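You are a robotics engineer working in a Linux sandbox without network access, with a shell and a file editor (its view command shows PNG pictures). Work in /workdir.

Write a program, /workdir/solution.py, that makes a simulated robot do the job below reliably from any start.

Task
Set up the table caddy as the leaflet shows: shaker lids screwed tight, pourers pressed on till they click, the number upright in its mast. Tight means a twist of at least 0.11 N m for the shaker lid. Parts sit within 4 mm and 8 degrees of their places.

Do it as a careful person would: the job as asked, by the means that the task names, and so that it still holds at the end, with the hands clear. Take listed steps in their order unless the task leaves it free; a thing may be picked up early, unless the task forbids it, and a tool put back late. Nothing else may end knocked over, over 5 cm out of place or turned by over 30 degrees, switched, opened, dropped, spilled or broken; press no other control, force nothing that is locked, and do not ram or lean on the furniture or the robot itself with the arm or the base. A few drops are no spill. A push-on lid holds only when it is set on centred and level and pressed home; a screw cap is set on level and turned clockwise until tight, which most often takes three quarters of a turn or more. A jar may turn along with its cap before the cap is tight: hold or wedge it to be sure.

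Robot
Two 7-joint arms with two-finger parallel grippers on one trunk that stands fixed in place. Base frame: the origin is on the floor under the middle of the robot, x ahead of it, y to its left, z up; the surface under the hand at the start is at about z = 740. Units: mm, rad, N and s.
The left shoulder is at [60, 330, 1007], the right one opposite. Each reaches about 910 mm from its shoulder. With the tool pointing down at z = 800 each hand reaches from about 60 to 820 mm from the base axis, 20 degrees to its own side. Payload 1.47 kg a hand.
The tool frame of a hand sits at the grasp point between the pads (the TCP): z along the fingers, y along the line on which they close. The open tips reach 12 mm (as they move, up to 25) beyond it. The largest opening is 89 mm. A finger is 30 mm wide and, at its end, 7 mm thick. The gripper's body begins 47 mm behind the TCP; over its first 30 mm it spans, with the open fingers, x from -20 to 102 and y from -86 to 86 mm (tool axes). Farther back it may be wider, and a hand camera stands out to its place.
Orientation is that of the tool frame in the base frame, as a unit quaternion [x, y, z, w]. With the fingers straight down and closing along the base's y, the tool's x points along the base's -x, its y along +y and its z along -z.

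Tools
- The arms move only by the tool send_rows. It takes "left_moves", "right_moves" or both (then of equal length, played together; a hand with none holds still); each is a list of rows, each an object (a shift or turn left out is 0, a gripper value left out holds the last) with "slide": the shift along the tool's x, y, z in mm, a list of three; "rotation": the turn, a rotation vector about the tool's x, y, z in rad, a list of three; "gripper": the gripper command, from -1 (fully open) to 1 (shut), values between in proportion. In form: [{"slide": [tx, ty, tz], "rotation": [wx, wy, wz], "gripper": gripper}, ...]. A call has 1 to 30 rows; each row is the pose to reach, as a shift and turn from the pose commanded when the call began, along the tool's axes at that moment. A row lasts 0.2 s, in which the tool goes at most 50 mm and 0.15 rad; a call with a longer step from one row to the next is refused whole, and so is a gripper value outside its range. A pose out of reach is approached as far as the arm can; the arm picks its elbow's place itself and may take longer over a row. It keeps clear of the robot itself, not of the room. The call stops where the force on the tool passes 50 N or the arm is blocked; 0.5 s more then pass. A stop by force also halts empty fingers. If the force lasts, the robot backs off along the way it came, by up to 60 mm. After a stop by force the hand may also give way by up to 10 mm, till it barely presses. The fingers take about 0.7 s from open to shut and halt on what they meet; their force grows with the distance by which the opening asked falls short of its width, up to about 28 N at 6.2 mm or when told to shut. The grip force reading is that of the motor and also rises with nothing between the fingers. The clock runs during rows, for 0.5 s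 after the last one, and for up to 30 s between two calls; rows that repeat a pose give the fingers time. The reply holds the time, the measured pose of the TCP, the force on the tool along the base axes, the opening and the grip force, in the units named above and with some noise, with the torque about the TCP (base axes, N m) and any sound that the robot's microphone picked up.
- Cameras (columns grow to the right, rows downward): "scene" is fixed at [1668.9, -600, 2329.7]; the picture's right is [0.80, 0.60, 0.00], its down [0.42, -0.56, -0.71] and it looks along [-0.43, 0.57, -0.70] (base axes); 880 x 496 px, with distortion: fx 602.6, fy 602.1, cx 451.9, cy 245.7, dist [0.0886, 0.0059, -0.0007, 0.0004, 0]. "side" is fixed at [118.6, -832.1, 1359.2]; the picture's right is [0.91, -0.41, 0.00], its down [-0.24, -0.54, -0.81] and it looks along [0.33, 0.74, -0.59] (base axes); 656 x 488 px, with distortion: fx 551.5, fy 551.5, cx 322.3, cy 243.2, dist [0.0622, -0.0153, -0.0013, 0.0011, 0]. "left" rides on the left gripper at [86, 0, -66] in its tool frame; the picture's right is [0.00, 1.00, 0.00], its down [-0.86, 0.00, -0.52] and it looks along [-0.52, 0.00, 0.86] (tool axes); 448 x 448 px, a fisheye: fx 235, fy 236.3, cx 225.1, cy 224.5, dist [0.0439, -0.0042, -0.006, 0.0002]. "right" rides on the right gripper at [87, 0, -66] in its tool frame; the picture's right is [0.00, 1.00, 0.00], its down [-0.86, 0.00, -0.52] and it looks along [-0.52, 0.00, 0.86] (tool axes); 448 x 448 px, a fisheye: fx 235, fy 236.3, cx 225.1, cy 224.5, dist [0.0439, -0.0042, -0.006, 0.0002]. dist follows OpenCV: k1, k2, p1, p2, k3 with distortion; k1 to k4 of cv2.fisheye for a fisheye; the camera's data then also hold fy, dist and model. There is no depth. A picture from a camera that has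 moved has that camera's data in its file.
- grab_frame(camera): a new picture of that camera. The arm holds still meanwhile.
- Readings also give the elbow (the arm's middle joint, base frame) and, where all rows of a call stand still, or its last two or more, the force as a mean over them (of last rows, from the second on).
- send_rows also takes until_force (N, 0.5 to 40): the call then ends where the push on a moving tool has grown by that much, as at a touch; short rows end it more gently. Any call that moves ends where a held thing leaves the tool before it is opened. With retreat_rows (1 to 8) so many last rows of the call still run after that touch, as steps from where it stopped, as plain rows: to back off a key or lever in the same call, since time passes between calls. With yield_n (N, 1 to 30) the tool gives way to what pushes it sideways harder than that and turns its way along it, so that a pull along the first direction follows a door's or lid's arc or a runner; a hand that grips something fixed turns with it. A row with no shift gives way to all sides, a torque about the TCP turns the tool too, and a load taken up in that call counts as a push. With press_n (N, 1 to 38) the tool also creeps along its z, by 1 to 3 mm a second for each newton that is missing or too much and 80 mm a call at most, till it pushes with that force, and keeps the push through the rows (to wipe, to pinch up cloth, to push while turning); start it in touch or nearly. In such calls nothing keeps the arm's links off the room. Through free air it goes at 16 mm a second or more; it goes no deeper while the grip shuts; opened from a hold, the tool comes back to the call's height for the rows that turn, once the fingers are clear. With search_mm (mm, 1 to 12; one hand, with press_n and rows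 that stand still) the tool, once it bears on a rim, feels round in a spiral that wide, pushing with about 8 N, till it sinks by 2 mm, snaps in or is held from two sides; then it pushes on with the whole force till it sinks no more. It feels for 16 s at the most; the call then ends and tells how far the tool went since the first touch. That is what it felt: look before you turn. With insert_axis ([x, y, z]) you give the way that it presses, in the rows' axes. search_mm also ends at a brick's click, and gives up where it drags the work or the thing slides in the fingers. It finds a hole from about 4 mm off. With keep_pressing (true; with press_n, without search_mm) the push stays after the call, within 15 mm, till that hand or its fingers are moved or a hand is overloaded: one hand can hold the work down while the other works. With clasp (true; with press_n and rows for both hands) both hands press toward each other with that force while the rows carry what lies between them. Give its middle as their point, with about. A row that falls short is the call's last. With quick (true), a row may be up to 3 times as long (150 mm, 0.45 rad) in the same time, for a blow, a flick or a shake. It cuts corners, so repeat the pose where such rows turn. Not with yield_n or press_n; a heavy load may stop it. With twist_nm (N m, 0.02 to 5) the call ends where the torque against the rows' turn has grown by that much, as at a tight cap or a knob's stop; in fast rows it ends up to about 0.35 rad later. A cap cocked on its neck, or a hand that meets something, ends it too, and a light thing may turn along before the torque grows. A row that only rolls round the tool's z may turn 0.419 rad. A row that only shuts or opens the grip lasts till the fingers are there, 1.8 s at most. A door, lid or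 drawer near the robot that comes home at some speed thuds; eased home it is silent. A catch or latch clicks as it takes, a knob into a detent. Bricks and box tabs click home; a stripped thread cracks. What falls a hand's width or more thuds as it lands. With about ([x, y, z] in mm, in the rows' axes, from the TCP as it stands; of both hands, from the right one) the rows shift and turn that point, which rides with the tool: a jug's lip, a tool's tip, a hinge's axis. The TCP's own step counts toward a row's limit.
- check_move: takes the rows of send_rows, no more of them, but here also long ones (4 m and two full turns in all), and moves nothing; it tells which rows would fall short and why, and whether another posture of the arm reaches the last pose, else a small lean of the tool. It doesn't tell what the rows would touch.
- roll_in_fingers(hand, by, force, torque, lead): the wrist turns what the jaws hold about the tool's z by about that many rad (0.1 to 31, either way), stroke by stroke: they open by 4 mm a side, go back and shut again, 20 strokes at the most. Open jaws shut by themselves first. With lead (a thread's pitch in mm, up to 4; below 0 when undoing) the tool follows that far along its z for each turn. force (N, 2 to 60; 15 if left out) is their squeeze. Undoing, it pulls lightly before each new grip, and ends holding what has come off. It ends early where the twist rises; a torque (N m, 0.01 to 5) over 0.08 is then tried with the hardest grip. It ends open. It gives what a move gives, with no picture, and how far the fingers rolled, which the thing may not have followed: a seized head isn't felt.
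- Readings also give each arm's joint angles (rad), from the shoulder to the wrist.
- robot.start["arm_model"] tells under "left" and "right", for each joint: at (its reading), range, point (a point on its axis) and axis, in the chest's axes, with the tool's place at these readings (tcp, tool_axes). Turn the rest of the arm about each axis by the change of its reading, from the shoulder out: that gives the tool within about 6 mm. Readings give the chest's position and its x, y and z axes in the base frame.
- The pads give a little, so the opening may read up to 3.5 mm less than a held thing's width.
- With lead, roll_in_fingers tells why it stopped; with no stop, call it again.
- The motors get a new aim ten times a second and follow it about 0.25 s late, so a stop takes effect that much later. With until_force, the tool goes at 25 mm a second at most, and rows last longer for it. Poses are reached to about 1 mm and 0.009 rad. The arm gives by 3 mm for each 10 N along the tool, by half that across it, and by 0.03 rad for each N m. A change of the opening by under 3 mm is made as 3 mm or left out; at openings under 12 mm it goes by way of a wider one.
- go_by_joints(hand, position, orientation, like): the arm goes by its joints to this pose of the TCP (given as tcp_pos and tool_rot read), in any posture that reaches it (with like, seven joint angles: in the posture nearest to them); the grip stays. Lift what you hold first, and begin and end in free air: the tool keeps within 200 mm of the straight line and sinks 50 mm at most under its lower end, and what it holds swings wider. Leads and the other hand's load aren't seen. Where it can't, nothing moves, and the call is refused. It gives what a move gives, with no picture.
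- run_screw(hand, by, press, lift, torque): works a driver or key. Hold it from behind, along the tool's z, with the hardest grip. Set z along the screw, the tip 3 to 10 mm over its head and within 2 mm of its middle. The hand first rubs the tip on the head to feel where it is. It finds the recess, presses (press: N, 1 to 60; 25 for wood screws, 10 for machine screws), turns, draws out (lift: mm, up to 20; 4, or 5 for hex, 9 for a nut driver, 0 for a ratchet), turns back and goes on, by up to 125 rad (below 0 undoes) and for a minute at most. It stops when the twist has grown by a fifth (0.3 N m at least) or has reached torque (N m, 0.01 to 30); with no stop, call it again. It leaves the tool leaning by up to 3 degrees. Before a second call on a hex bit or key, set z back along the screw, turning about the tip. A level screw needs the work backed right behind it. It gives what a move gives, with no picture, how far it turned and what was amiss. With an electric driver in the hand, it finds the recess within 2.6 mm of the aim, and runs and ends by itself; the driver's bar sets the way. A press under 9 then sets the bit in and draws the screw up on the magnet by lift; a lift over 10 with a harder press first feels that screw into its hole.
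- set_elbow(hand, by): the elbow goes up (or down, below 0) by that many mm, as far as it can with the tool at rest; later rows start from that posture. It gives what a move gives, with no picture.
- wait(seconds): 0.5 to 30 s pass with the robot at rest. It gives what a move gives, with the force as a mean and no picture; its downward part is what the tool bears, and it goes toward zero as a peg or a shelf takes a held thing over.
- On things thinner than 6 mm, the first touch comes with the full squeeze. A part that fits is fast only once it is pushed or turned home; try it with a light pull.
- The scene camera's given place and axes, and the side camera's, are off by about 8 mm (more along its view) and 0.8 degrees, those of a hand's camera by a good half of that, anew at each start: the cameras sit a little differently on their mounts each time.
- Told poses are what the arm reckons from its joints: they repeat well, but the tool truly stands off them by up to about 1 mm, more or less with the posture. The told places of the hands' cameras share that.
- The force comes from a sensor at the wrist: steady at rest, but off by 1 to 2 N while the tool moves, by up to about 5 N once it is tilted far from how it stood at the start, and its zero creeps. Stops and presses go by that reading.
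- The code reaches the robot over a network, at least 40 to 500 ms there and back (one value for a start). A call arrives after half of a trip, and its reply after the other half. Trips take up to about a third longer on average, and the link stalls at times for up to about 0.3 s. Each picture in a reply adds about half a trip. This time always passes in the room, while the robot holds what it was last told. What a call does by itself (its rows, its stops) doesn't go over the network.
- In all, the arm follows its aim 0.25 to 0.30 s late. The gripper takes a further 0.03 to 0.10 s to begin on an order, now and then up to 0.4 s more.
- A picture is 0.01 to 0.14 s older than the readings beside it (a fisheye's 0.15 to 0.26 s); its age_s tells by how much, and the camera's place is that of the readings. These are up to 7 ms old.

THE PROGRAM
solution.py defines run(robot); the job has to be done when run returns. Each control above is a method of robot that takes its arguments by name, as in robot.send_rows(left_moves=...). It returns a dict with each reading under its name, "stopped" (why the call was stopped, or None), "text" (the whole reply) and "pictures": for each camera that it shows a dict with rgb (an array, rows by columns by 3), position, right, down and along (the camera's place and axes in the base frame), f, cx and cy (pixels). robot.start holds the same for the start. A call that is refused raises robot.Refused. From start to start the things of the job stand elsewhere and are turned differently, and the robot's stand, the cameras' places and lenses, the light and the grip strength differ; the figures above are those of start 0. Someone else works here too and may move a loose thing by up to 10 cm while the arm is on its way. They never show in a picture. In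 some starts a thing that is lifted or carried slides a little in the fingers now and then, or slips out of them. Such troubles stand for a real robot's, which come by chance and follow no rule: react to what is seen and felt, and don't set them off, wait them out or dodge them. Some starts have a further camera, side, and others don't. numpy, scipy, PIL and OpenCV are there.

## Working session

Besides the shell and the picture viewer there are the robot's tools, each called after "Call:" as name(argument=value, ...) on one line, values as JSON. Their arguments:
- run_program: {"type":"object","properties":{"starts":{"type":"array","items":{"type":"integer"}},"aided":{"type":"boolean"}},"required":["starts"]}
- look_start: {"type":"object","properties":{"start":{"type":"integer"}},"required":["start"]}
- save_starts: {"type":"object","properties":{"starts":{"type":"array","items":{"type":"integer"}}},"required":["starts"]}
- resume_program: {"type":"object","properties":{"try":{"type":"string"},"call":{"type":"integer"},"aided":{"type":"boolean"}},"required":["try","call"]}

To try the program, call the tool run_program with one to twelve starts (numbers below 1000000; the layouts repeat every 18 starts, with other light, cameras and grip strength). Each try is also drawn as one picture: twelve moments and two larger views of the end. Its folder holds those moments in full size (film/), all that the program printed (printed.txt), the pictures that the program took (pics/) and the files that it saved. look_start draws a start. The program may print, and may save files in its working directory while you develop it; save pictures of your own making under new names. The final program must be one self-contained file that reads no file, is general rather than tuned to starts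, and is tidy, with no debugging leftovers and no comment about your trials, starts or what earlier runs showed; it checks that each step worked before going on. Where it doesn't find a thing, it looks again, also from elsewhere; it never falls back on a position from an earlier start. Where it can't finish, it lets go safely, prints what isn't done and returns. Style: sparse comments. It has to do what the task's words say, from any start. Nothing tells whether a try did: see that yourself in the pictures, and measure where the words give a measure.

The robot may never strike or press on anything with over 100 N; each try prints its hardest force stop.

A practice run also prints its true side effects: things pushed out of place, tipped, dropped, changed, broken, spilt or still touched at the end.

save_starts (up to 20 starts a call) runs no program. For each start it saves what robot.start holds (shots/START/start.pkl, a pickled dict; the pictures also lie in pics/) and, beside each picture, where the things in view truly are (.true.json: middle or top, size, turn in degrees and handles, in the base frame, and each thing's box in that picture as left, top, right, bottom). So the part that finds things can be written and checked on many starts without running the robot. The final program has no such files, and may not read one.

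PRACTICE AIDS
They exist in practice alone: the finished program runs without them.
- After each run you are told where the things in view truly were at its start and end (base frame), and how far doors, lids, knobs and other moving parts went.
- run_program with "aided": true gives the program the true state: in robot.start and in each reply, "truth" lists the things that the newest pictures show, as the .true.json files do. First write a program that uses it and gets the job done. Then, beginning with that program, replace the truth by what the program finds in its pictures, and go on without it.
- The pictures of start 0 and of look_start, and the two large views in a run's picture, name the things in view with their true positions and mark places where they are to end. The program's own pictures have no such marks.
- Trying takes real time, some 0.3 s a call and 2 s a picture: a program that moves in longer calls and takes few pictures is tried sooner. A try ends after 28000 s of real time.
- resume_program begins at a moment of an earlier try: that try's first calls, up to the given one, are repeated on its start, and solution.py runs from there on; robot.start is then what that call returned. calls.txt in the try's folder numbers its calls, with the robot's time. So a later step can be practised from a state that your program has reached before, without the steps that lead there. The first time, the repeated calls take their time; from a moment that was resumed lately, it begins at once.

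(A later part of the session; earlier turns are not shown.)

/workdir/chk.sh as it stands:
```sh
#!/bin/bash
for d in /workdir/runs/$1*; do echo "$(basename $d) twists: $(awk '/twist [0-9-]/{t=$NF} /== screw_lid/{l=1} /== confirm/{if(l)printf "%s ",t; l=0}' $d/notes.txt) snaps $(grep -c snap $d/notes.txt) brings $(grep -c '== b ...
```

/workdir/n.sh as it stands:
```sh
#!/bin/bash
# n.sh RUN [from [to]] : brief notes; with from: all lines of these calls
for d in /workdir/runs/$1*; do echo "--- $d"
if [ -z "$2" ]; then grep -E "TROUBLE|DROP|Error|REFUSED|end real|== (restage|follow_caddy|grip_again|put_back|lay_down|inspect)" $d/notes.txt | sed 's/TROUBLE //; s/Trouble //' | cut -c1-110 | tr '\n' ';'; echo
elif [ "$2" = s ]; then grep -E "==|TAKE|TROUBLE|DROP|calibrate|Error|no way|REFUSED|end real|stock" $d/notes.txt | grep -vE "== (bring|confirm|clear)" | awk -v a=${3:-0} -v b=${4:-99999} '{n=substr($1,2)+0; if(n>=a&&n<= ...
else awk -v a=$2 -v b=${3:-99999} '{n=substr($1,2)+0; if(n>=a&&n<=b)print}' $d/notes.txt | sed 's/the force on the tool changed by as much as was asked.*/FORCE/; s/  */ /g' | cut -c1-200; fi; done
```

Call:
run_program(starts=[203,204,205,206,207,208,209,210])

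```text
start 203: the program ran to its end; ended at 1181 s after 624 calls; force stops 0; side effects: none; picture: runs/063_start203/film.png
truly, at the start (base frame, mm): table caddy middle [529.0, -35.0, 756.0], turned -5.0 degrees; cheese shaker middle [465.0, 223.0, 777.0], turned 91.0 degrees; chili shaker middle [600.0, 302.0, 777.0], turned -168.0 degrees; herb shaker middle [455.0, 112.0, 777.0], turned -141.0 degrees; oil cruet middle [364.0, 71.0, 793.0], turned -53.0 degrees; vinegar cruet middle [615.0, 152.0, 793.0], turned 76.0 degrees; number mast middle [619.0, -263.0, 815.0], turned -84.0 degrees; table number card middle [628.0, -348.0, 776.0], turned -84.0 degrees; shaker lid middle [411.0, -302.0, 749.0], turned -172.0 degrees; shaker lid middle [720.0, -290.0, 749.0], turned 153.0 degrees; shaker lid middle [413.0, -388.0, 749.0], turned 9.0 degrees; pourer middle [427.0, -187.0, 755.0], turned 160.0 degrees; pourer middle [487.0, -321.0, 755.0], turned -170.0 degrees; number holder middle [623.0, -308.0, 751.0], turned -84.0 degrees; caddy leaflet middle [779.0, -11.0, 873.0], turned -90.0 degrees
truly, at the end (base frame, mm): table caddy middle [529.0, -35.0, 756.0], turned -6.0 degrees; cheese shaker middle [458.0, -61.0, 785.0], turned 81.0 degrees; chili shaker middle [525.0, -70.0, 785.0], turned 170.0 degrees; herb shaker middle [593.0, -76.0, 785.0], turned -154.0 degrees; oil cruet middle [466.0, 10.0, 801.0], turned -52.0 degrees; vinegar cruet middle [602.0, -5.0, 801.0], turned 76.0 degrees; number mast middle [533.0, 1.0, 818.0], turned -6.0 degrees; table number card middle [533.0, 1.0, 907.0], turned -6.0 degrees; shaker lid middle [593.0, -76.0, 819.0], turned 16.0 degrees; shaker lid middle [458.0, -61.0, 819.0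], turned 54.0 degrees; shaker lid middle [525.0, -70.0, 819.0], turned -131.0 degrees; pourer middle [602.0, -5.0, 863.0], turned 122.0 degrees; pourer middle [466.0, 10.0, 863.0], turned 128.0 degrees; portion collar middle [440.0, 480.0, 746.0], turned -90.0 degrees; portion collar middle [440.0, 545.0, 746.0], turned -90.0 degrees; guide bush middle [450.0, 620.0, 747.0], turned -90.0 degrees

start 204: the program ran to its end; ended at 2369 s after 1413 calls; force stops 0; side effects: none; picture: runs/063_start204/film.png
truly, at the start (base frame, mm): table caddy middle [641.0, -28.0, 756.0], turned -88.0 degrees; cheese shaker middle [436.0, 6.0, 777.0], turned -124.0 degrees; chili shaker middle [651.0, 210.0, 777.0], turned -128.0 degrees; herb shaker middle [488.0, 218.0, 777.0], turned -85.0 degrees; oil cruet middle [484.0, 112.0, 793.0], turned 174.0 degrees; vinegar cruet middle [627.0, 303.0, 793.0], turned 180.0 degrees; number mast middle [697.0, -199.0, 815.0], turned -98.0 degrees; table number card middle [685.0, -283.0, 776.0], turned -98.0 degrees; shaker lid middle [578.0, -369.0, 749.0], turned 10.0 degrees; shaker lid middle [474.0, -254.0, 749.0], turned -98.0 degrees; shaker lid middle [471.0, -138.0, 749.0], turned 103.0 degrees; pourer middle [403.0, -180.0, 755.0], turned 169.0 degrees; pourer middle [554.0, -276.0, 755.0], turned -174.0 degrees; number holder middle [691.0, -244.0, 751.0], turned -98.0 degrees; pump knob middle [590.0, 435.0, 751.0], turned -90.0 degrees; portion collar middle [490.0, 480.0, 746.0], turned -90.0 degrees
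truly, at the end (base frame, mm): table caddy middle [634.0, -31.0, 756.0], turned -92.0 degrees; cheese shaker middle [600.0, 38.0, 785.0], turned 47.0 degrees; chili shaker middle [599.0, -29.0, 785.0], turned -174.0 degrees; herb shaker middle [601.0, -98.0, 788.0], turned 136.0 degrees; oil cruet middle [484.0, 112.0, 793.0], turned 174.0 degrees; vinegar cruet middle [627.0, 303.0, 793.0], turned 180.0 degrees; number mast middle [697.0, -199.0, 815.0], turned -98.0 degrees; table number card middle [685.0, -283.0, 776.0], turned -98.0 degrees; shaker lid middle [599.0, -29.0, 819.0], turned -176.0 degrees; shaker lid middle [606.0, -98.0, 821.0], turned 34.0 degrees; shaker lid middle [600.0, 38.0, 819.0], turned 165.0 degrees; pourer middle [403.0, -180.0, 755.0], turned 169.0 degrees; pourer middle [554.0, -276.0, 755.0], turned -174.0 degrees; portion collar middle [490.0, 480.0, 746.0], turned -90.0 degrees; portion collar middle [490.0, 545.0, 746.0], turned -90.0 degrees; guide bush middle [500.0, 620.0, 747.0], turned -90.0 degrees
Trouble: the lid does not get tight
Trouble: not found: lid
Trouble: not found: lid
Trouble: not found: lid
Trouble: not found: lid
Trouble: not found: lid
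Trouble: not found: lid
Trouble: not found: lid
Not done: lid tight on the herbs; oil cruet in its well; vinegar cruet in its well; pourer clicked onto the oil; pourer clicked onto the vinegar; mast in its socket; number card in the mast; final check

start 205: the program ran to its end; ended at 1370 s after 794 calls; force stops 0; side effects: none; picture: runs/063_start205/film.png
truly, at the start (base frame, mm): table caddy middle [555.0, 10.0, 756.0], turned 152.0 degrees; cheese shaker middle [512.0, 208.0, 777.0], turned 1.0 degrees; chili shaker middle [686.0, 284.0, 777.0], turned -38.0 degrees; herb shaker middle [658.0, 205.0, 777.0], turned -74.0 degrees; oil cruet middle [737.0, 82.0, 793.0], turned -31.0 degrees; vinegar cruet middle [741.0, -21.0, 793.0], turned 54.0 degrees; number mast middle [716.0, -255.0, 815.0], turned -91.0 degrees; table number card middle [715.0, -340.0, 776.0], turned -91.0 degrees; shaker lid middle [619.0, -186.0, 749.0], turned -92.0 degrees; shaker lid middle [849.0, -277.0, 749.0], turned -2.0 degrees; shaker lid middle [697.0, -474.0, 749.0], turned 106.0 degrees; pourer middle [604.0, -290.0, 755.0], turned -43.0 degrees; pourer middle [478.0, -166.0, 755.0], turned -38.0 degrees; number holder middle [716.0, -300.0, 751.0], turned -91.0 degrees
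truly, at the end (base frame, mm): table caddy middle [556.0, 11.0, 756.0], turned 150.0 degrees; cheese shaker middle [632.0, 9.0, 785.0], turned -21.0 degrees; chili shaker middle [572.0, 42.0, 785.0], turned -41.0 degrees; herb shaker middle [515.0, 74.0, 785.0], turned -110.0 degrees; oil cruet middle [597.0, -54.0, 801.0], turned -100.0 degrees; vinegar cruet middle [478.0, 13.0, 801.0], turned 114.0 degrees; number mast middle [537.0, -22.0, 818.0], turned -30.0 degrees; table number card middle [536.0, -21.0, 907.0], turned -29.0 degrees; shaker lid middle [632.0, 9.0, 819.0], turned 56.0 degrees; shaker lid middle [515.0, 74.0, 819.0], turned 119.0 degrees; shaker lid middle [572.0, 42.0, 819.0], turned -96.0 degrees; pourer middle [478.0, 13.0, 863.0], turned 149.0 degrees; pourer middle [597.0, -54.0, 863.0], turned -81.0 degrees; portion collar middle [540.0, 480.0, 746.0], turned -90.0 degrees; portion collar middle [540.0, 545.0, 746.0], turned -90.0 degrees; guide bush middle [550.0, 620.0, 747.0], turned -90.0 degrees
Trouble: the herbs is not where it was

start 206: the program ran to its end; ended at 1229 s after 706 calls; force stops 0; side effects: none; picture: runs/063_start206/film.png
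truly, at the start (base frame, mm): table caddy middle [644.0, 13.0, 756.0], turned -176.0 degrees; cheese shaker middle [494.0, 170.0, 777.0], turned 57.0 degrees; chili shaker middle [741.0, 277.0, 777.0], turned -10.0 degrees; herb shaker middle [595.0, 196.0, 777.0], turned 107.0 degrees; oil cruet middle [564.0, 320.0, 793.0], turned -176.0 degrees; vinegar cruet middle [760.0, 164.0, 793.0], turned 6.0 degrees; number mast middle [738.0, -148.0, 815.0], turned -110.0 degrees; table number card middle [708.0, -227.0, 776.0], turned -110.0 degrees; shaker lid middle [557.0, -333.0, 749.0], turned 17.0 degrees; shaker lid middle [669.0, -414.0, 749.0], turned -80.0 degrees; shaker lid middle [470.0, -65.0, 749.0], turned 7.0 degrees; pourer middle [521.0, -448.0, 755.0], turned 137.0 degrees; pourer middle [569.0, -165.0, 755.0], turned 63.0 degrees
truly, at the end (base frame, mm): table caddy middle [644.0, 14.0, 756.0], turned -176.0 degrees; cheese shaker middle [711.0, 54.0, 785.0], turned 81.0 degrees; chili shaker middle [641.0, 51.0, 785.0], turned -7.0 degrees; herb shaker middle [574.0, 43.0, 785.0], turned 80.0 degrees; oil cruet middle [715.0, -20.0, 801.0], turned -166.0 degrees; vinegar cruet middle [580.0, -27.0, 801.0], turned -54.0 degrees; number mast middle [647.0, -23.0, 818.0], turned -176.0 degrees; table number card middle [646.0, -23.0, 907.0], turned -177.0 degrees; shaker lid middle [574.0, 43.0, 819.0], turned 179.0 degrees; shaker lid middle [641.0, 51.0, 819.0], turned 66.0 degrees; shaker lid middle [711.0, 54.0, 819.0], turned 142.0 degrees; pourer middle [580.0, -27.0, 863.0], turned -72.0 degrees; pourer middle [715.0, -20.0, 863.0], turned 108.0 degrees; portion collar middle [540.0, 480.0, 746.0], turned -90.0 degrees; portion collar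 middle [540.0, 545.0, 746.0], turned -90.0 degrees; guide bush middle [550.0, 620.0, 747.0], turned -90.0 degrees
Trouble: the lid is not where it was

start 207: the program ran to its end; ended at 1307 s after 713 calls; force stops 0; side effects: none; picture: runs/063_start207/film.png
truly, at the start (base frame, mm): table caddy middle [672.0, -42.0, 756.0], turned -91.0 degrees; cheese shaker middle [481.0, 7.0, 777.0], turned 160.0 degrees; chili shaker middle [585.0, 366.0, 777.0], turned 129.0 degrees; herb shaker middle [715.0, 173.0, 777.0], turned -41.0 degrees; oil cruet middle [793.0, 273.0, 793.0], turned 173.0 degrees; vinegar cruet middle [592.0, 150.0, 793.0], turned 120.0 degrees; number mast middle [638.0, -214.0, 815.0], turned -88.0 degrees; table number card middle [642.0, -299.0, 776.0], turned -88.0 degrees; shaker lid middle [512.0, -441.0, 749.0], turned 38.0 degrees; shaker lid middle [620.0, -447.0, 749.0], turned -30.0 degrees; shaker lid middle [810.0, -284.0, 749.0], turned 9.0 degrees; pourer middle [541.0, -158.0, 755.0], turned 162.0 degrees; pourer middle [547.0, -239.0, 755.0], turned 55.0 degrees; number holder middle [640.0, -259.0, 751.0], turned -88.0 degrees; caddy leaflet middle [893.0, 1.0, 873.0], turned -85.0 degrees; pump knob middle [640.0, 435.0, 751.0], turned -90.0 degrees
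truly, at the end (base frame, mm): table caddy middle [667.0, -43.0, 756.0], turned -93.0 degrees; cheese shaker middle [635.0, 28.0, 785.0], turned -39.0 degrees; chili shaker middle [631.0, -40.0, 785.0], turned 76.0 degrees; herb shaker middle [629.0, -108.0, 785.0], turned 110.0 degrees; oil cruet middle [707.0, 22.0, 801.0], turned 173.0 degrees; vinegar cruet middle [702.0, -112.0, 801.0], turned 80.0 degrees; number mast middle [704.0, -45.0, 818.0], turned -93.0 degrees; table number card middle [704.0, -46.0, 907.0], turned -93.0 degrees; shaker lid middle [631.0, -40.0, 819.0], turned -155.0 degrees; shaker lid middle [635.0, 28.0, 819.0], turned 22.0 degrees; shaker lid middle [629.0, -108.0, 819.0], turned -57.0 degrees; pourer middle [702.0, -112.0, 863.0], turned -98.0 degrees; pourer middle [707.0, 22.0, 863.0], turned 79.0 degrees; portion collar middle [540.0, 480.0, 746.0], turned -90.0 degrees; portion collar middle [540.0, 545.0, 746.0], turned -90.0 degrees; guide bush middle [550.0, 620.0, 747.0], turned -90.0 degrees

start 208: the program ran to its end; ended at 1934 s after 1248 calls; force stops 0; side effects: none; picture: runs/063_start208/film.png
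truly, at the start (base frame, mm): table caddy middle [513.0, -77.0, 756.0], turned -157.0 degrees; cheese shaker middle [473.0, 332.0, 777.0], turned -149.0 degrees; chili shaker middle [523.0, 191.0, 777.0], turned 154.0 degrees; herb shaker middle [636.0, 86.0, 777.0], turned 25.0 degrees; oil cruet middle [514.0, 109.0, 793.0], turned -145.0 degrees; vinegar cruet middle [445.0, 207.0, 793.0], turned -121.0 degrees; number mast middle [683.0, -138.0, 815.0], turned -92.0 degrees; table number card middle [680.0, -223.0, 776.0], turned -92.0 degrees; shaker lid middle [548.0, -379.0, 749.0], turned 23.0 degrees; shaker lid middle [472.0, -324.0, 749.0], turned -179.0 degrees; shaker lid middle [591.0, -281.0, 749.0], turned 152.0 degrees; pourer middle [499.0, -231.0, 755.0], turned -21.0 degrees; pourer middle [385.0, -238.0, 755.0], turned -159.0 degrees
truly, at the end (base frame, mm): table caddy middle [513.0, -76.0, 756.0], turned -157.0 degrees; cheese shaker middle [563.0, -19.0, 785.0], turned -168.0 degrees; chili shaker middle [499.0, -45.0, 785.0], turned -148.0 degrees; herb shaker middle [437.0, -70.0, 785.0], turned 12.0 degrees; oil cruet middle [590.0, -84.0, 801.0], turned -126.0 degrees; vinegar cruet middle [465.0, -136.0, 801.0], turned -122.0 degrees; number mast middle [527.0, -110.0, 818.0], turned -157.0 degrees; table number card middle [633.0, -221.0, 754.0], turned -94.0 degrees; shaker lid middle [499.0, -45.0, 819.0], turned -149.0 degrees; shaker lid middle [437.0, -70.0, 819.0], turned 24.0 degrees; shaker lid middle [563.0, -19.0, 819.0], turned -51.0 degrees; pourer middle [590.0, -84.0, 863.0], turned 119.0 degrees; pourer middle [465.0, -136.0, 863.0], turned -72.0 degrees; portion collar middle [490.0, 480.0, 746.0], turned -90.0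 degrees; portion collar middle [490.0, 545.0, 746.0], turned -90.0 degrees; guide bush middle [500.0, 620.0, 747.0], turned -90.0 degrees
Trouble: the card slipped out of the hand
Trouble: not found: card
Trouble: not found: card
Trouble: not found: card
Trouble: not found: card
Trouble: not found: card
Trouble: not found: card
Trouble: not found: card
Not done: number card in the mast; final check

start 209: the program ran to its end; ended at 1137 s after 690 calls; force stops 0; side effects: none; picture: runs/063_start209/film.png
truly, at the start (base frame, mm): table caddy middle [691.0, -72.0, 756.0], turned 91.0 degrees; cheese shaker middle [683.0, 161.0, 777.0], turned -29.0 degrees; chili shaker middle [598.0, 321.0, 777.0], turned -148.0 degrees; herb shaker middle [732.0, 285.0, 777.0], turned 131.0 degrees; oil cruet middle [513.0, 173.0, 793.0], turned 89.0 degrees; vinegar cruet middle [520.0, 30.0, 793.0], turned -72.0 degrees; number mast middle [704.0, -237.0, 815.0], turned -98.0 degrees; table number card middle [692.0, -321.0, 776.0], turned -98.0 degrees; shaker lid middle [743.0, -418.0, 749.0], turned 73.0 degrees; shaker lid middle [849.0, -203.0, 749.0], turned 140.0 degrees; shaker lid middle [572.0, -269.0, 749.0], turned 29.0 degrees; pourer middle [537.0, -151.0, 755.0], turned 42.0 degrees; pourer middle [547.0, -85.0, 755.0], turned 143.0 degrees; number holder middle [697.0, -282.0, 751.0], turned -98.0 degrees
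truly, at the end (base frame, mm): table caddy middle [687.0, -72.0, 756.0], turned 91.0 degrees; cheese shaker middle [723.0, -140.0, 785.0], turned 11.0 degrees; chili shaker middle [721.0, -73.0, 785.0], turned -169.0 degrees; herb shaker middle [720.0, -3.0, 785.0], turned -126.0 degrees; oil cruet middle [652.0, -141.0, 801.0], turned 79.0 degrees; vinegar cruet middle [650.0, -4.0, 801.0], turned -73.0 degrees; number mast middle [650.0, -73.0, 818.0], turned -89.0 degrees; table number card middle [650.0, -73.0, 907.0], turned -90.0 degrees; shaker lid middle [721.0, -73.0, 819.0], turned -22.0 degrees; shaker lid middle [720.0, -3.0, 819.0], turned 144.0 degrees; shaker lid middle [723.0, -140.0, 819.0], turned -24.0 degrees; pourer middle [650.0, -4.0, 863.0], turned 148.0 degrees; pourer middle [652.0, -141.0, 863.0], turned 131.0 degrees; portion collar middle [590.0, 480.0, 746.0], turned -90.0 degrees; portion collar middle [590.0, 545.0, 746.0], turned -90.0 degrees

start 210: the program ran to its end; ended at 999 s after 610 calls; force stops 0; side effects: none; picture: runs/063_start210/film.png
truly, at the start (base frame, mm): table caddy middle [581.0, -135.0, 756.0], turned -84.0 degrees; cheese shaker middle [505.0, 233.0, 777.0], turned 123.0 degrees; chili shaker middle [607.0, 61.0, 777.0], turned 62.0 degrees; herb shaker middle [418.0, -51.0, 777.0], turned 113.0 degrees; oil cruet middle [526.0, 82.0, 793.0], turned 47.0 degrees; vinegar cruet middle [433.0, 54.0, 793.0], turned -69.0 degrees; number mast middle [539.0, -299.0, 815.0], turned -94.0 degrees; table number card middle [533.0, -383.0, 776.0], turned -94.0 degrees; shaker lid middle [420.0, -286.0, 749.0], turned 84.0 degrees; shaker lid middle [481.0, -526.0, 749.0],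 turned 39.0 degrees; shaker lid middle [378.0, -364.0, 749.0], turned -144.0 degrees; pourer middle [638.0, -512.0, 755.0], turned 126.0 degrees; pourer middle [405.0, -187.0, 755.0], turned 39.0 degrees; caddy leaflet middle [788.0, -87.0, 873.0], turned -88.0 degrees; number holder middle [536.0, -343.0, 751.0], turned -94.0 degrees; pump knob middle [540.0, 335.0, 751.0], turned -90.0 degrees
truly, at the end (base frame, mm): table caddy middle [583.0, -135.0, 756.0], turned -84.0 degrees; cheese shaker middle [541.0, -71.0, 785.0], turned 63.0 degrees; chili shaker middle [548.0, -138.0, 785.0], turned 40.0 degrees; herb shaker middle [557.0, -206.0, 785.0], turned 55.0 degrees; oil cruet middle [613.0, -62.0, 801.0], turned 46.0 degrees; vinegar cruet middle [628.0, -198.0, 801.0], turned -68.0 degrees; number mast middle [620.0, -131.0, 818.0], turned -84.0 degrees; table number card middle [620.0, -130.0, 907.0], turned -84.0 degrees; shaker lid middle [548.0, -138.0, 819.0], turned -33.0 degrees; shaker lid middle [541.0, -71.0, 819.0], turned -98.0 degrees; shaker lid middle [557.0, -206.0, 819.0], turned 58.0 degrees; pourer middle [628.0, -198.0, 863.0], turned -62.0 degrees; pourer middle [613.0, -62.0, 863.0], turned 81.0 degrees; portion collar middle [440.0, 445.0, 746.0], turned -90.0 degrees; portion collar middle [440.0, 380.0, 746.0], turned -90.0 degrees; guide bush middle [450.0, 520.0, 747.0], turned -90.0 degrees
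```

```bash
cd /workdir && ./n.sh 063 && ./chk.sh 063
```

```text
--- /workdir/runs/063_start203
[402 790s] == restage pourer ;[471 911s] == restage pourer ;[608 1157s] == inspect;[624 1181s] end real 1426;
--- /workdir/runs/063_start204
[714 1110s] the lid does not get tight;[819 1266s] not found: lid;[919 1445s] not found: lid;[1016 1611s] not found: lid;[1114 1786s] not found: lid;[1214 1966s] not found: lid;[1314 2157s] not found: lid;[1408 2332s] not found: lid;[1413 2369s] end real 2895;
--- /workdir/runs/063_start205
[127 224s] Lost the herbs is not where it was;[770 1333s] == inspect;[794 1370s] end real 1658;
--- /workdir/runs/063_start206
[226 404s] Lost the lid is not where it was;[476 856s] == restage pourer ;[560 990s] == restage pourer ;[683 1195s] == inspect;[706 1229s] end real 1431;
--- /workdir/runs/063_start207
[462 876s] == restage pourer ;[541 1008s] == restage pourer ;[695 1278s] == inspect;[713 1307s] end real 1574;
--- /workdir/runs/063_start208
[438 750s] == restage pourer ;[544 907s] the card slipped out of the hand;[658 1065s] not found: card;[748 1194s] not found: card;[843 1331s] not found: card;[954 1490s] not found: card;[1042 1621s] not found: card;[1136 1759s] not found: card;[1240 1911s] not found: card;[1248 1934s] end real 2079;
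--- /workdir/runs/063_start209
[301 535s] == restage lid ;[535 902s] == restage pourer ;[672 1115s] == inspect;[690 1137s] end real 1424;
--- /workdir/runs/063_start210
[468 790s] == restage pourer ;[592 976s] == inspect;[610 999s] end real 1239;
063_start203 twists: 0.186 0.183 0.204  snaps 2 brings 12 searches 0 thuds 0 reach 0
063_start204 twists: 0.223 0.258  snaps 0 brings 6 searches 0 thuds 0 reach 0
063_start205 twists: 0.289 0.193 0.203  snaps 2 brings 12 searches 0 thuds 0 reach 0
063_start206 twists: 0.359 0.189 0.184  snaps 2 brings 12 searches 0 thuds 0 reach 0
063_start207 twists: 0.329 0.225 0.207  snaps 2 brings 14 searches 0 thuds 0 reach 0
063_start208 twists: 0.203 0.181 0.183  snaps 2 brings 12 searches 0 thuds 0 reach 0
063_start209 twists: 0.201 0.197 0.451  snaps 2 brings 13 searches 0 thuds 0 reach 0
063_start210 twists: 0.193 0.193 0.245  snaps 2 brings 12 searches 0 thuds 0 reach 0
```

```bash
cd /workdir && cat src/80_job.py
```

```text
# ---------------------------------------------------------------- the steps of the leaflet

ATTEMPTS = 8
DOUBTS = 0.14, 0.0, 0.07, 0.14
PITCH, THREAD = 4.0, 7.0
TIGHT = 0.18
CANT = 11 * DEG
PIVOT = 12.0
GIVE = np.array([0.25, 0.25, 0.35])


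class Job(Worker):
    def sink(self, hand, pose, force, by=3.0, step=2.5):
        """Lowers the held thing till it bears; returns how far above the pose it then is."""
        hand.line_to(raised(pose, -by), step, until_force=force)
        return hand.tcp[2] - pose[2]

    def goal(self, name, base, **manner):
        return Goal(SEATS[name][base], self.scene.get(base), **manner)

    def feel_in(self, hand, pose):
        """Lowers the held thing into a hole, feeling round for it if it lands on the rim."""
        mast = hand.held.kind == 'mast'
        if self.sink(hand, pose, 4, 20 if mast else 4) > 5:
            hand.search()
        # How high the mast sits in the fingers is hard to see, so its socket is felt.
        return hand.tcp[2] - pose[2] < 18 and self.caught(hand) if mast else hand.tcp[2] - pose[2] < 5

    def holds_fast(self, hand, free):
        """Whether a jar's weight comes along with a short lift of its cap; if so, both are lowered again."""
        pose = hand.pose
        hand.move(raised(pose, 9), 3)
        if hand.force[2] > free[2] - 0.8:
            return False
        self.sink(hand, pose, 3, 1, 1.5)
        return True

    def confirm(self, hand, goal):
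        """Lets go and checks in a picture that the thing sits in its place."""
        thing = self.let_go(hand, goal.base)
        thing.position, thing.frame = goal.place, goal.base.frame
        view = hand.look()
        self.scene.measure(self.scene.get('caddy'), [view], 6)
        if self.scene.shown(thing, [view]) < SEATED:
            raise Trouble(f'the {thing.name} does not sit in its place')

    def insert(self, things, goal, offsets=(0, 0, 0, 0)):
        move = self.fetch(things, goal)
        hand, caddy = move.hand, self.scene.get('caddy')
        for doubt, offset in zip(DOUBTS, offsets):
            pose = self.bring(hand, goal, move.set_yaw, doubt + 0.12 * (move.thing.kind == 'mast' and doubt > 0))
            if offset:
                pose = shifted(pose, offset * heading(pose[3]))
                hand.move(raised(pose, goal.rise))
            free = hand.force
            seated = self.feel_in(hand, pose) and self.scene.still_there(caddy, hand.look())
            if seated or goal.base.kind in JARS and self.holds_fast(hand, free):
                return self.confirm(hand, goal)
            hand.move(raised(pose, goal.rise), 8)
        hand.misses.append(pose)
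        raise Trouble(f'the {move.thing.name} does not go in')

    def seat_jar(self, name):
        self.insert([self.scene.get(name)], self.goal(name, 'caddy', rise=36))

    def seat_mast(self, name):
        self.insert([self.scene.get(name)], self.goal(name, 'caddy', turns=(0, PI), rise=36), (0, 0, 7, -7))

    def screw_lid(self, name):
        goal = self.goal('lid', name, rise=22, back=40, sweep=4)
        hand = self.grip_again(goal) if self.scene.on(goal.base) else self.set_lid_on(goal)
        self.tighten(hand, goal)
        goal.base.closed = True
        self.confirm(hand, goal)

    def set_lid_on(self, goal):
        move = self.fetch(self.scene.loose('lid'), goal)
        hand = move.hand
        for doubt in DOUBTS:
            pose = self.bring(hand, goal, move.set_yaw, doubt)
            free = hand.force
            if abs(self.sink(hand, pose, 4, 0, 1.5) - THREAD) < 2.5:
                return hand
            if self.holds_fast(hand, free):
                lid = self.let_go(hand, goal.base)
                lid.position, lid.frame = goal.place + (THREAD - 1.5) * UP, goal.base.frame
                return self.grip_again(goal)
            hand.move(raised(pose, goal.rise), 8)
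        raise Trouble('the lid does not sit on the neck')

    def grip_again(self, goal):
        """Grips a lid that is on its jar but not yet tight."""
        lid = self.scene.on(goal.base)[0]
        move = self.choose([lid], goal)
        if not move:
            raise Trouble('the lid is out of reach')
        self.seize(replace(move, yaw=move.set_yaw))
        self.scene.measure_held(move.hand, move.hand.look())
        goal.base.position = np.r_[lid.position[:2], goal.base.position[2]]
        return move.hand

    def stroke_range(self, hand, goal):
        """The yaws between which the hand can turn about the lid, clockwise."""
        costs = set_costs(hand, hand.opening, hand.hold, replace(goal, sweep=0, back=0, rise=0), self.obstacles(hand))
        here = int(np.abs(wrap(YAWS - hand.pose[3])).argmin())
        costs, rolls = np.roll(costs, -here), np.roll(hand.posture(goal.pose(hand.hold, YAWS))[2], -here)
        fine = (costs <= costs[np.arange(-goal.sweep, 1)].max() + 0.8) & (np.abs(rolls - rolls[0]) < 2.6)
        ahead, behind = (fine[way * np.arange(1, 13)].cumprod().sum() for way in (-1, 1))
        ahead = max(ahead, goal.sweep)
        yaw = hand.pose[3]
        return yaw + min(behind, 14 - ahead) * 10 * DEG, yaw - ahead * 10 * DEG

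    def best_cant(self, hand, goal, first, last):
        """The yaw from which the lid is best drawn tight, and the way to cant its jar for that."""
        across, others = self.scene.get('caddy').frame[:, 1], self.obstacles(hand, goal.base)
        pivot = goal.base.point(z=PIVOT)

        def cost(option):
            yaw, way = option
            ends = np.array([canted(goal.pose(hand.hold, end), pivot, way, CANT) for end in (yaw, yaw - 33 * DEG)])
            gaps = hand.gaps(ends, others, WIDTHS['lid'])
            return np.minimum(hand.strain(ends), 50).sum() + 8 * np.exp(-gaps / 6).sum()

        return min(product(np.arange(first, last + 33 * DEG, -10 * DEG), (across, -across)), key=cost)

    def tighten(self, hand, goal):
        """Runs the lid down its thread stroke by stroke, then draws it tight."""
        lid, hold, yaw = hand.held, hand.hold, hand.pose[3]
        first, last = self.stroke_range(hand, goal)
        final, way = self.best_cant(hand, goal, first, last)
        height, rest, snug = lid.position[2] - goal.place[2], None, False

        def helix(angle):
            return raised(goal.pose(hold, angle), max(height - PITCH * max(yaw - angle, 0) / (2 * PI), 0))

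        for _ in range(26):
            hand.call([{'gripper': 1}] + hand.rows([raised(helix(yaw), -1.0 if snug else -2.5)] * 2))
            hand.held = lid
            if snug:
                stroke = [helix(angle) for angle in np.arange(yaw, last, -3 * DEG)[:12]]
                twist = self.draw_tight(hand, goal, stroke, way, rest)
                if twist > TIGHT:
                    if height > 4:
                        raise Trouble('the lid jams before it is down')
                    return
                snug = twist > 0.07
            else:
                stroke = [raised(helix(angle), -2.5) for angle in np.linspace(yaw, last, int((yaw - last) / 0.11) + 2)]
                stopped = hand.call(hand.rows(stroke[1:]), twist_nm=0.1)
                down = height - PITCH * (yaw - last) / (2 * PI) < -0.5
                snug = bool(stopped) or down or rest is not None and self.twist(hand, rest) > 0.07
            here = hand.near(helix(last + 1))[3]
            height, yaw = height - PITCH * (yaw - here) / (2 * PI), here
            hand.held, lid.base = None, goal.base
            hand.grip(WIDTHS['lid'] + 13)
            start = min(final, first) if snug else first
            while hand.follow([helix(angle) for angle in np.linspace(here, start, int(abs(start - here) / 0.13) + 2)]):
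                here = hand.near(helix(last + 1))[3]
                first = start = here - 20 * DEG
                if first < last + 25 * DEG:
                    raise Trouble('the hand cannot turn back')
            yaw, rest = start, hand.wrench
        raise Trouble('the lid does not get tight')

    def twist(self, hand, rest):
        """The torque against a clockwise turn, about the held thing's own axis."""
        load = hand.wrench - rest
        return (load[3:] + np.cross(hand.tcp - hand.held.position, load[:3]) / 1000) @ hand.held.frame[:, 2]

    def draw_tight(self, hand, goal, poses, way, rest):
        """Cants the jar till it jams in its well, turns the lid on in small steps and returns the greatest twist."""
        pivot, shift, twist = goal.base.point(z=PIVOT), np.zeros(3), 0.0
        for share, pose in [(share, poses[0]) for share in (0.35, 0.65, 0.85, 1)] + [(1, pose) for pose in poses]:
            if hand.follow([shifted(canted(pose, pivot, way, share * CANT), shift)]):
                break
            twist = max(twist, self.twist(hand, rest) if pose is not poses[0] else 0)
            if twist > TIGHT:
                break
            excess = hand.force - rest[:3] - 3.5 * UP + 4.5 * way
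            shift = np.clip(shift + np.clip(GIVE * excess, -1.5, 1.5), [-8, -8, -3], [8, 8, 4])
        pose = pose + [0, 0, 0, 2 * DEG, 0]
        hand.follow([shifted(canted(pose, pivot, way, part * share * CANT), part * shift)
                     for part in np.linspace(1, 0, 6)])
        return twist

    def press_pourer(self, name):
        jar = self.scene.get(name)
        for hand in self.hands:
            hand.clicks = 0
        try:
            if not self.scene.on(jar):
                self.insert(self.scene.loose('pourer'), self.goal('pourer', name, rise=30))
            if not any(hand.clicks for hand in self.hands):
                self.press_home(self.scene.on(jar)[0])
        finally:
            jar.closed = any(hand.clicks for hand in self.hands)

    def press_home(self, pourer):
        """Presses on the cap with the fingertips on both sides of the spout, harder step by step, till it clicks."""
        options = []
        for hand, lean in product(self.hands, np.r_[LEANS, -32 * DEG, -42 * DEG]):
            poses = pressing(pourer.point(z=CAP_TOP), YAWS, lean)
            costs = pick_costs(hand, poses, 28, 45, self.scene.but(pourer, pourer.base))
            costs += 3 * abs(lean) + np.abs(wrap(YAWS - hand.pose[3])) / 5
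            costs += np.linalg.norm(hand.tcp - pourer.position) / 500
            options.append((costs.min(), hand, YAWS[costs.argmin()], lean))
        _, hand, yaw, lean = min(options, key=lambda option: option[0])
        self.use(hand)
        hand.grip(pourer.jaws)
        self.go(hand, raised(pressing(pourer.point(z=CAP_TOP), yaw, lean), 45))
        view = hand.look()
        self.scene.measure(self.scene.get('caddy'), [view])
        self.scene.measure(pourer, [view], 5)
        hand.grip(13)
        pose, rest = pressing(pourer.point(z=CAP_TOP), yaw, lean), hand.force
        if abs(self.sink(hand, pose, 4, 4, 2) - 1) < 4.5:
            pose = start = hand.pose
            for _ in range(18):
                load = hand.force - rest
                pose = shifted(pose, np.clip(GIVE * (load - 48 * UP), -2.5, 2.5))
                if hand.clicks or load[2] > 41 or hand.tcp[2] < start[2] - 6 or hand.follow([pose]):
                    break
        hand.line_to(raised(hand.pose, 8), 8)
        hand.move(raised(hand.pose, 40), 12)
        if not hand.clicks:
            raise Trouble('the pourer does not click')

    def slot_card(self, name):
        goal = self.goal(name, 'mast', turns=(0, PI), rise=32, back=45)
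        move = self.fetch([self.scene.get(name)], goal)
        hand = move.hand
        for doubt, overshoot in zip(DOUBTS, (2.5, 5, 0.5, 7)):
            pose = self.bring(hand, goal, move.set_yaw, doubt / 2)
            entered = self.enter_slot(hand, goal, pose, overshoot)
            if entered and self.sink(hand, pose, 3, 4, 1.0) < 5 and self.caught(hand):
                return self.confirm(hand, goal)
            hand.move(raised(hand.pose, 22), 8)
        raise Trouble('the card does not go into the slot')

    def enter_slot(self, hand, goal, pose, overshoot):
        """Dips one corner of the card into the slot, takes up the mast's play with it and swings the card upright."""
        way = min(1, -1, key=lambda way: hand.strain(pose + [0, 0, 20, 0, way * 14 * DEG]))
        along, across = heading(pose[3]) * way, heading(pose[3] + PI / 2)
        corner = (goal.place - 30 * along - pose[:3]) @ tool_of(pose)

        def tipped(tilt, inset, depth):
            lean = pose[4] + way * tilt * DEG
            place = goal.place + (inset - 30) * along + aside * across + (13 - depth) * UP
            return np.r_[place - axes(pose[3], lean) @ corner, pose[3], lean]

        for aside in 0, 0.9, -0.9, 1.8, -1.8:
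            hand.move(tipped(14, 9, -14), 10)
            hand.move(tipped(14, 9, -6), 3)
            aside += (tipped(14, 9, -6)[:3] - hand.tcp) @ across
            if self.sink(hand, tipped(14, 9, 6), 2, 0, 0.8) < 2.5:
                hand.follow(between(tipped(14, 9, 6), tipped(11, -overshoot, 6), 1.5)
                            + between(tipped(11, -overshoot, 6), tipped(0, -overshoot, 6), 0.7), until_force=5)
                return abs(hand.pose[4] - pose[4]) < 1.5 * DEG
        return False

    def caught(self, hand):
        """Whether the held thing meets its slot on both faces; it is left midway between these touches."""
        pose, touches = raised(hand.pose, 1.5), []
        for side in 1, -1:
            if hand.line_to(shifted(pose, 15 * side * hand.tool[:, 1]), 2, until_force=2):
                touches.append(hand.tcp - pose[:3])
        hand.move(shifted(pose, sum(touches) / 2 if len(touches) == 2 else 0), 3)
        return len(touches) == 2

    def steps(self):
        """The steps still to do, in their order."""
        seated = {thing.name for thing in self.scene.things if thing.seated}
        closed = {thing.name for thing in self.scene.things if thing.closed}
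        groups = (('{} shaker in its well', self.seat_jar, SHAKERS, seated),
                  ('lid tight on the {}', self.screw_lid, SHAKERS, closed),
                  ('{} cruet in its well', self.seat_jar, CRUETS, seated),
                  ('pourer clicked onto the {}', self.press_pourer, CRUETS, closed),
                  ('{} in its socket', self.seat_mast, ['mast'], seated),
                  ('number {} in the mast', self.slot_card, ['card'], seated))
        return [(title.format(name), step, name)
                for title, step, names, done in groups for name in names if name not in done]

    def inspect(self):
        """Checks from three sides that all parts sit in the caddy."""
        caddy = self.scene.get('caddy')
        hand = self.hands[int(caddy.position[1] < 0)]
        self.use(hand)
        self.go(hand, (min(caddy.position[0] - 60, 540), caddy.position[1], 1020, 0, 10 * DEG))
        hand.grip(OPEN)
        views = []
        for aside, yaw in (-90, 40), (0, 0), (90, -40):
            self.go(hand, (min(caddy.position[0] - 60, 540), caddy.position[1] + aside, 1020, yaw * DEG, 10 * DEG))
            views.append(hand.look())
        self.scene.measure(caddy, views)
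        for thing in self.scene.things:
            if thing.base and not self.scene.on(thing) and self.scene.shown(thing, views) < SEATED:
                thing.base.closed = False
                raise Lost(thing)

    def clear(self, keep=()):
        """Lifts both hands clear, after putting back what they hold unless it is of a kind to keep."""
        for hand in self.hands:
            if hand.held and hand.held.base:
                self.let_go(hand, hand.held.base)
            if hand.tcp[2] < 950:
                hand.line_to(raised(hand.pose, 45), 15)
            if hand.held and hand.held.kind not in keep:
                self.put_back(hand)

    def attempt(self, action, *arguments):
        try:
            action(*arguments)
        except (Trouble, self.hands[0].robot.Refused) as trouble:
            print('Trouble:', trouble)
            return False
        return True

    def set_up(self, attempt):
        self.clear(keep=FLAT)
        if not any(hand.held for hand in self.hands):
            self.survey(attempt)
        for _, step, name in self.steps():
            step(name)
        self.inspect()

    def work(self):
        """Tries till all is done, or till the same step has failed too often."""
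        failures, left = 0, np.inf
        while failures < ATTEMPTS and not self.attempt(self.set_up, failures):
            failures = failures + 1 if len(self.steps()) >= left else 1
            left = min(left, len(self.steps()))
        self.attempt(self.clear)
        for hand in self.hands:
            if hand.held:
                self.attempt(self.lay_down, hand)
            self.attempt(self.park, hand)
        if failures == ATTEMPTS:
            print('Not done:', '; '.join([title for title, _, _ in self.steps()] + ['final check']))

    def lay_down(self, hand):
        """Lowers the held thing right where it is till it bears, and lets go."""
        hand.line_to(raised(hand.pose, TABLE - hand.tcp[2]), 5, until_force=3)
        self.let_go(hand, None)


def run(robot):
    Job(robot).work()
```

```bash
cd /workdir && cat n.sh; grep -n "" runs/063_start204/notes.txt | sed -n '1,400p' | grep -n -i "==\|trouble\|does not" | head -40; wc -l runs/063_start204/notes.txt; ls runs/063_start204
```

```text
#!/bin/bash
# n.sh RUN [from [to]] : brief notes; with from: all lines of these calls
for d in /workdir/runs/$1*; do echo "--- $d"
if [ -z "$2" ]; then grep -E "TROUBLE|DROP|Error|REFUSED|end real|== (restage|follow_caddy|grip_again|put_back|lay_down|inspect)" $d/notes.txt | sed 's/TROUBLE //; s/Trouble //' | cut -c1-110 | tr '\n' ';'; echo
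elif [ "$2" = s ]; then grep -E "==|TAKE|TROUBLE|DROP|calibrate|Error|no way|REFUSED|end real|stock" $d/notes.txt | grep -vE "== (bring|confirm|clear)" | awk -v a=${3:-0} -v b=${4:-99999} '{n=substr($1,2)+0; if(n>=a&&n<=b)print}' | cut -c1-260
else awk -v a=$2 -v b=${3:-99999} '{n=substr($1,2)+0; if(n>=a&&n<=b)print}' $d/notes.txt | sed 's/the force on the tool changed by as much as was asked.*/FORCE/; s/  */ /g' | cut -c1-200; fi; done
1:1:[0 0s] == clear
103:103:[70 90s] == seat_jar cheese
127:127:[86 144s] == bring left   
143:143:[94 156s] == confirm left 
152:152:[98 160s] == seat_jar chili
171:171:[109 177s] == bring left   
187:187:[117 191s] == confirm left 
196:196:[121 195s] == seat_jar herbs
224:224:[141 225s] == bring right   
241:241:[150 240s] == confirm right 
250:250:[154 245s] == screw_lid cheese
276:276:[172 272s] == bring left   
291:291:[179 283s] == tighten left 
331:331:[212 369s] == draw_tight left    
352:352:[225 385s] == confirm left 
361:361:[229 390s] == screw_lid chili
386:386:[246 414s] == bring right   
2197 runs/063_start204/notes.txt
calls.txt
film
film.png
fits.pkl
log0.pkl
log1.pkl
log2.pkl
log3.pkl
notes.txt
pics
printed.txt
solution.py
```

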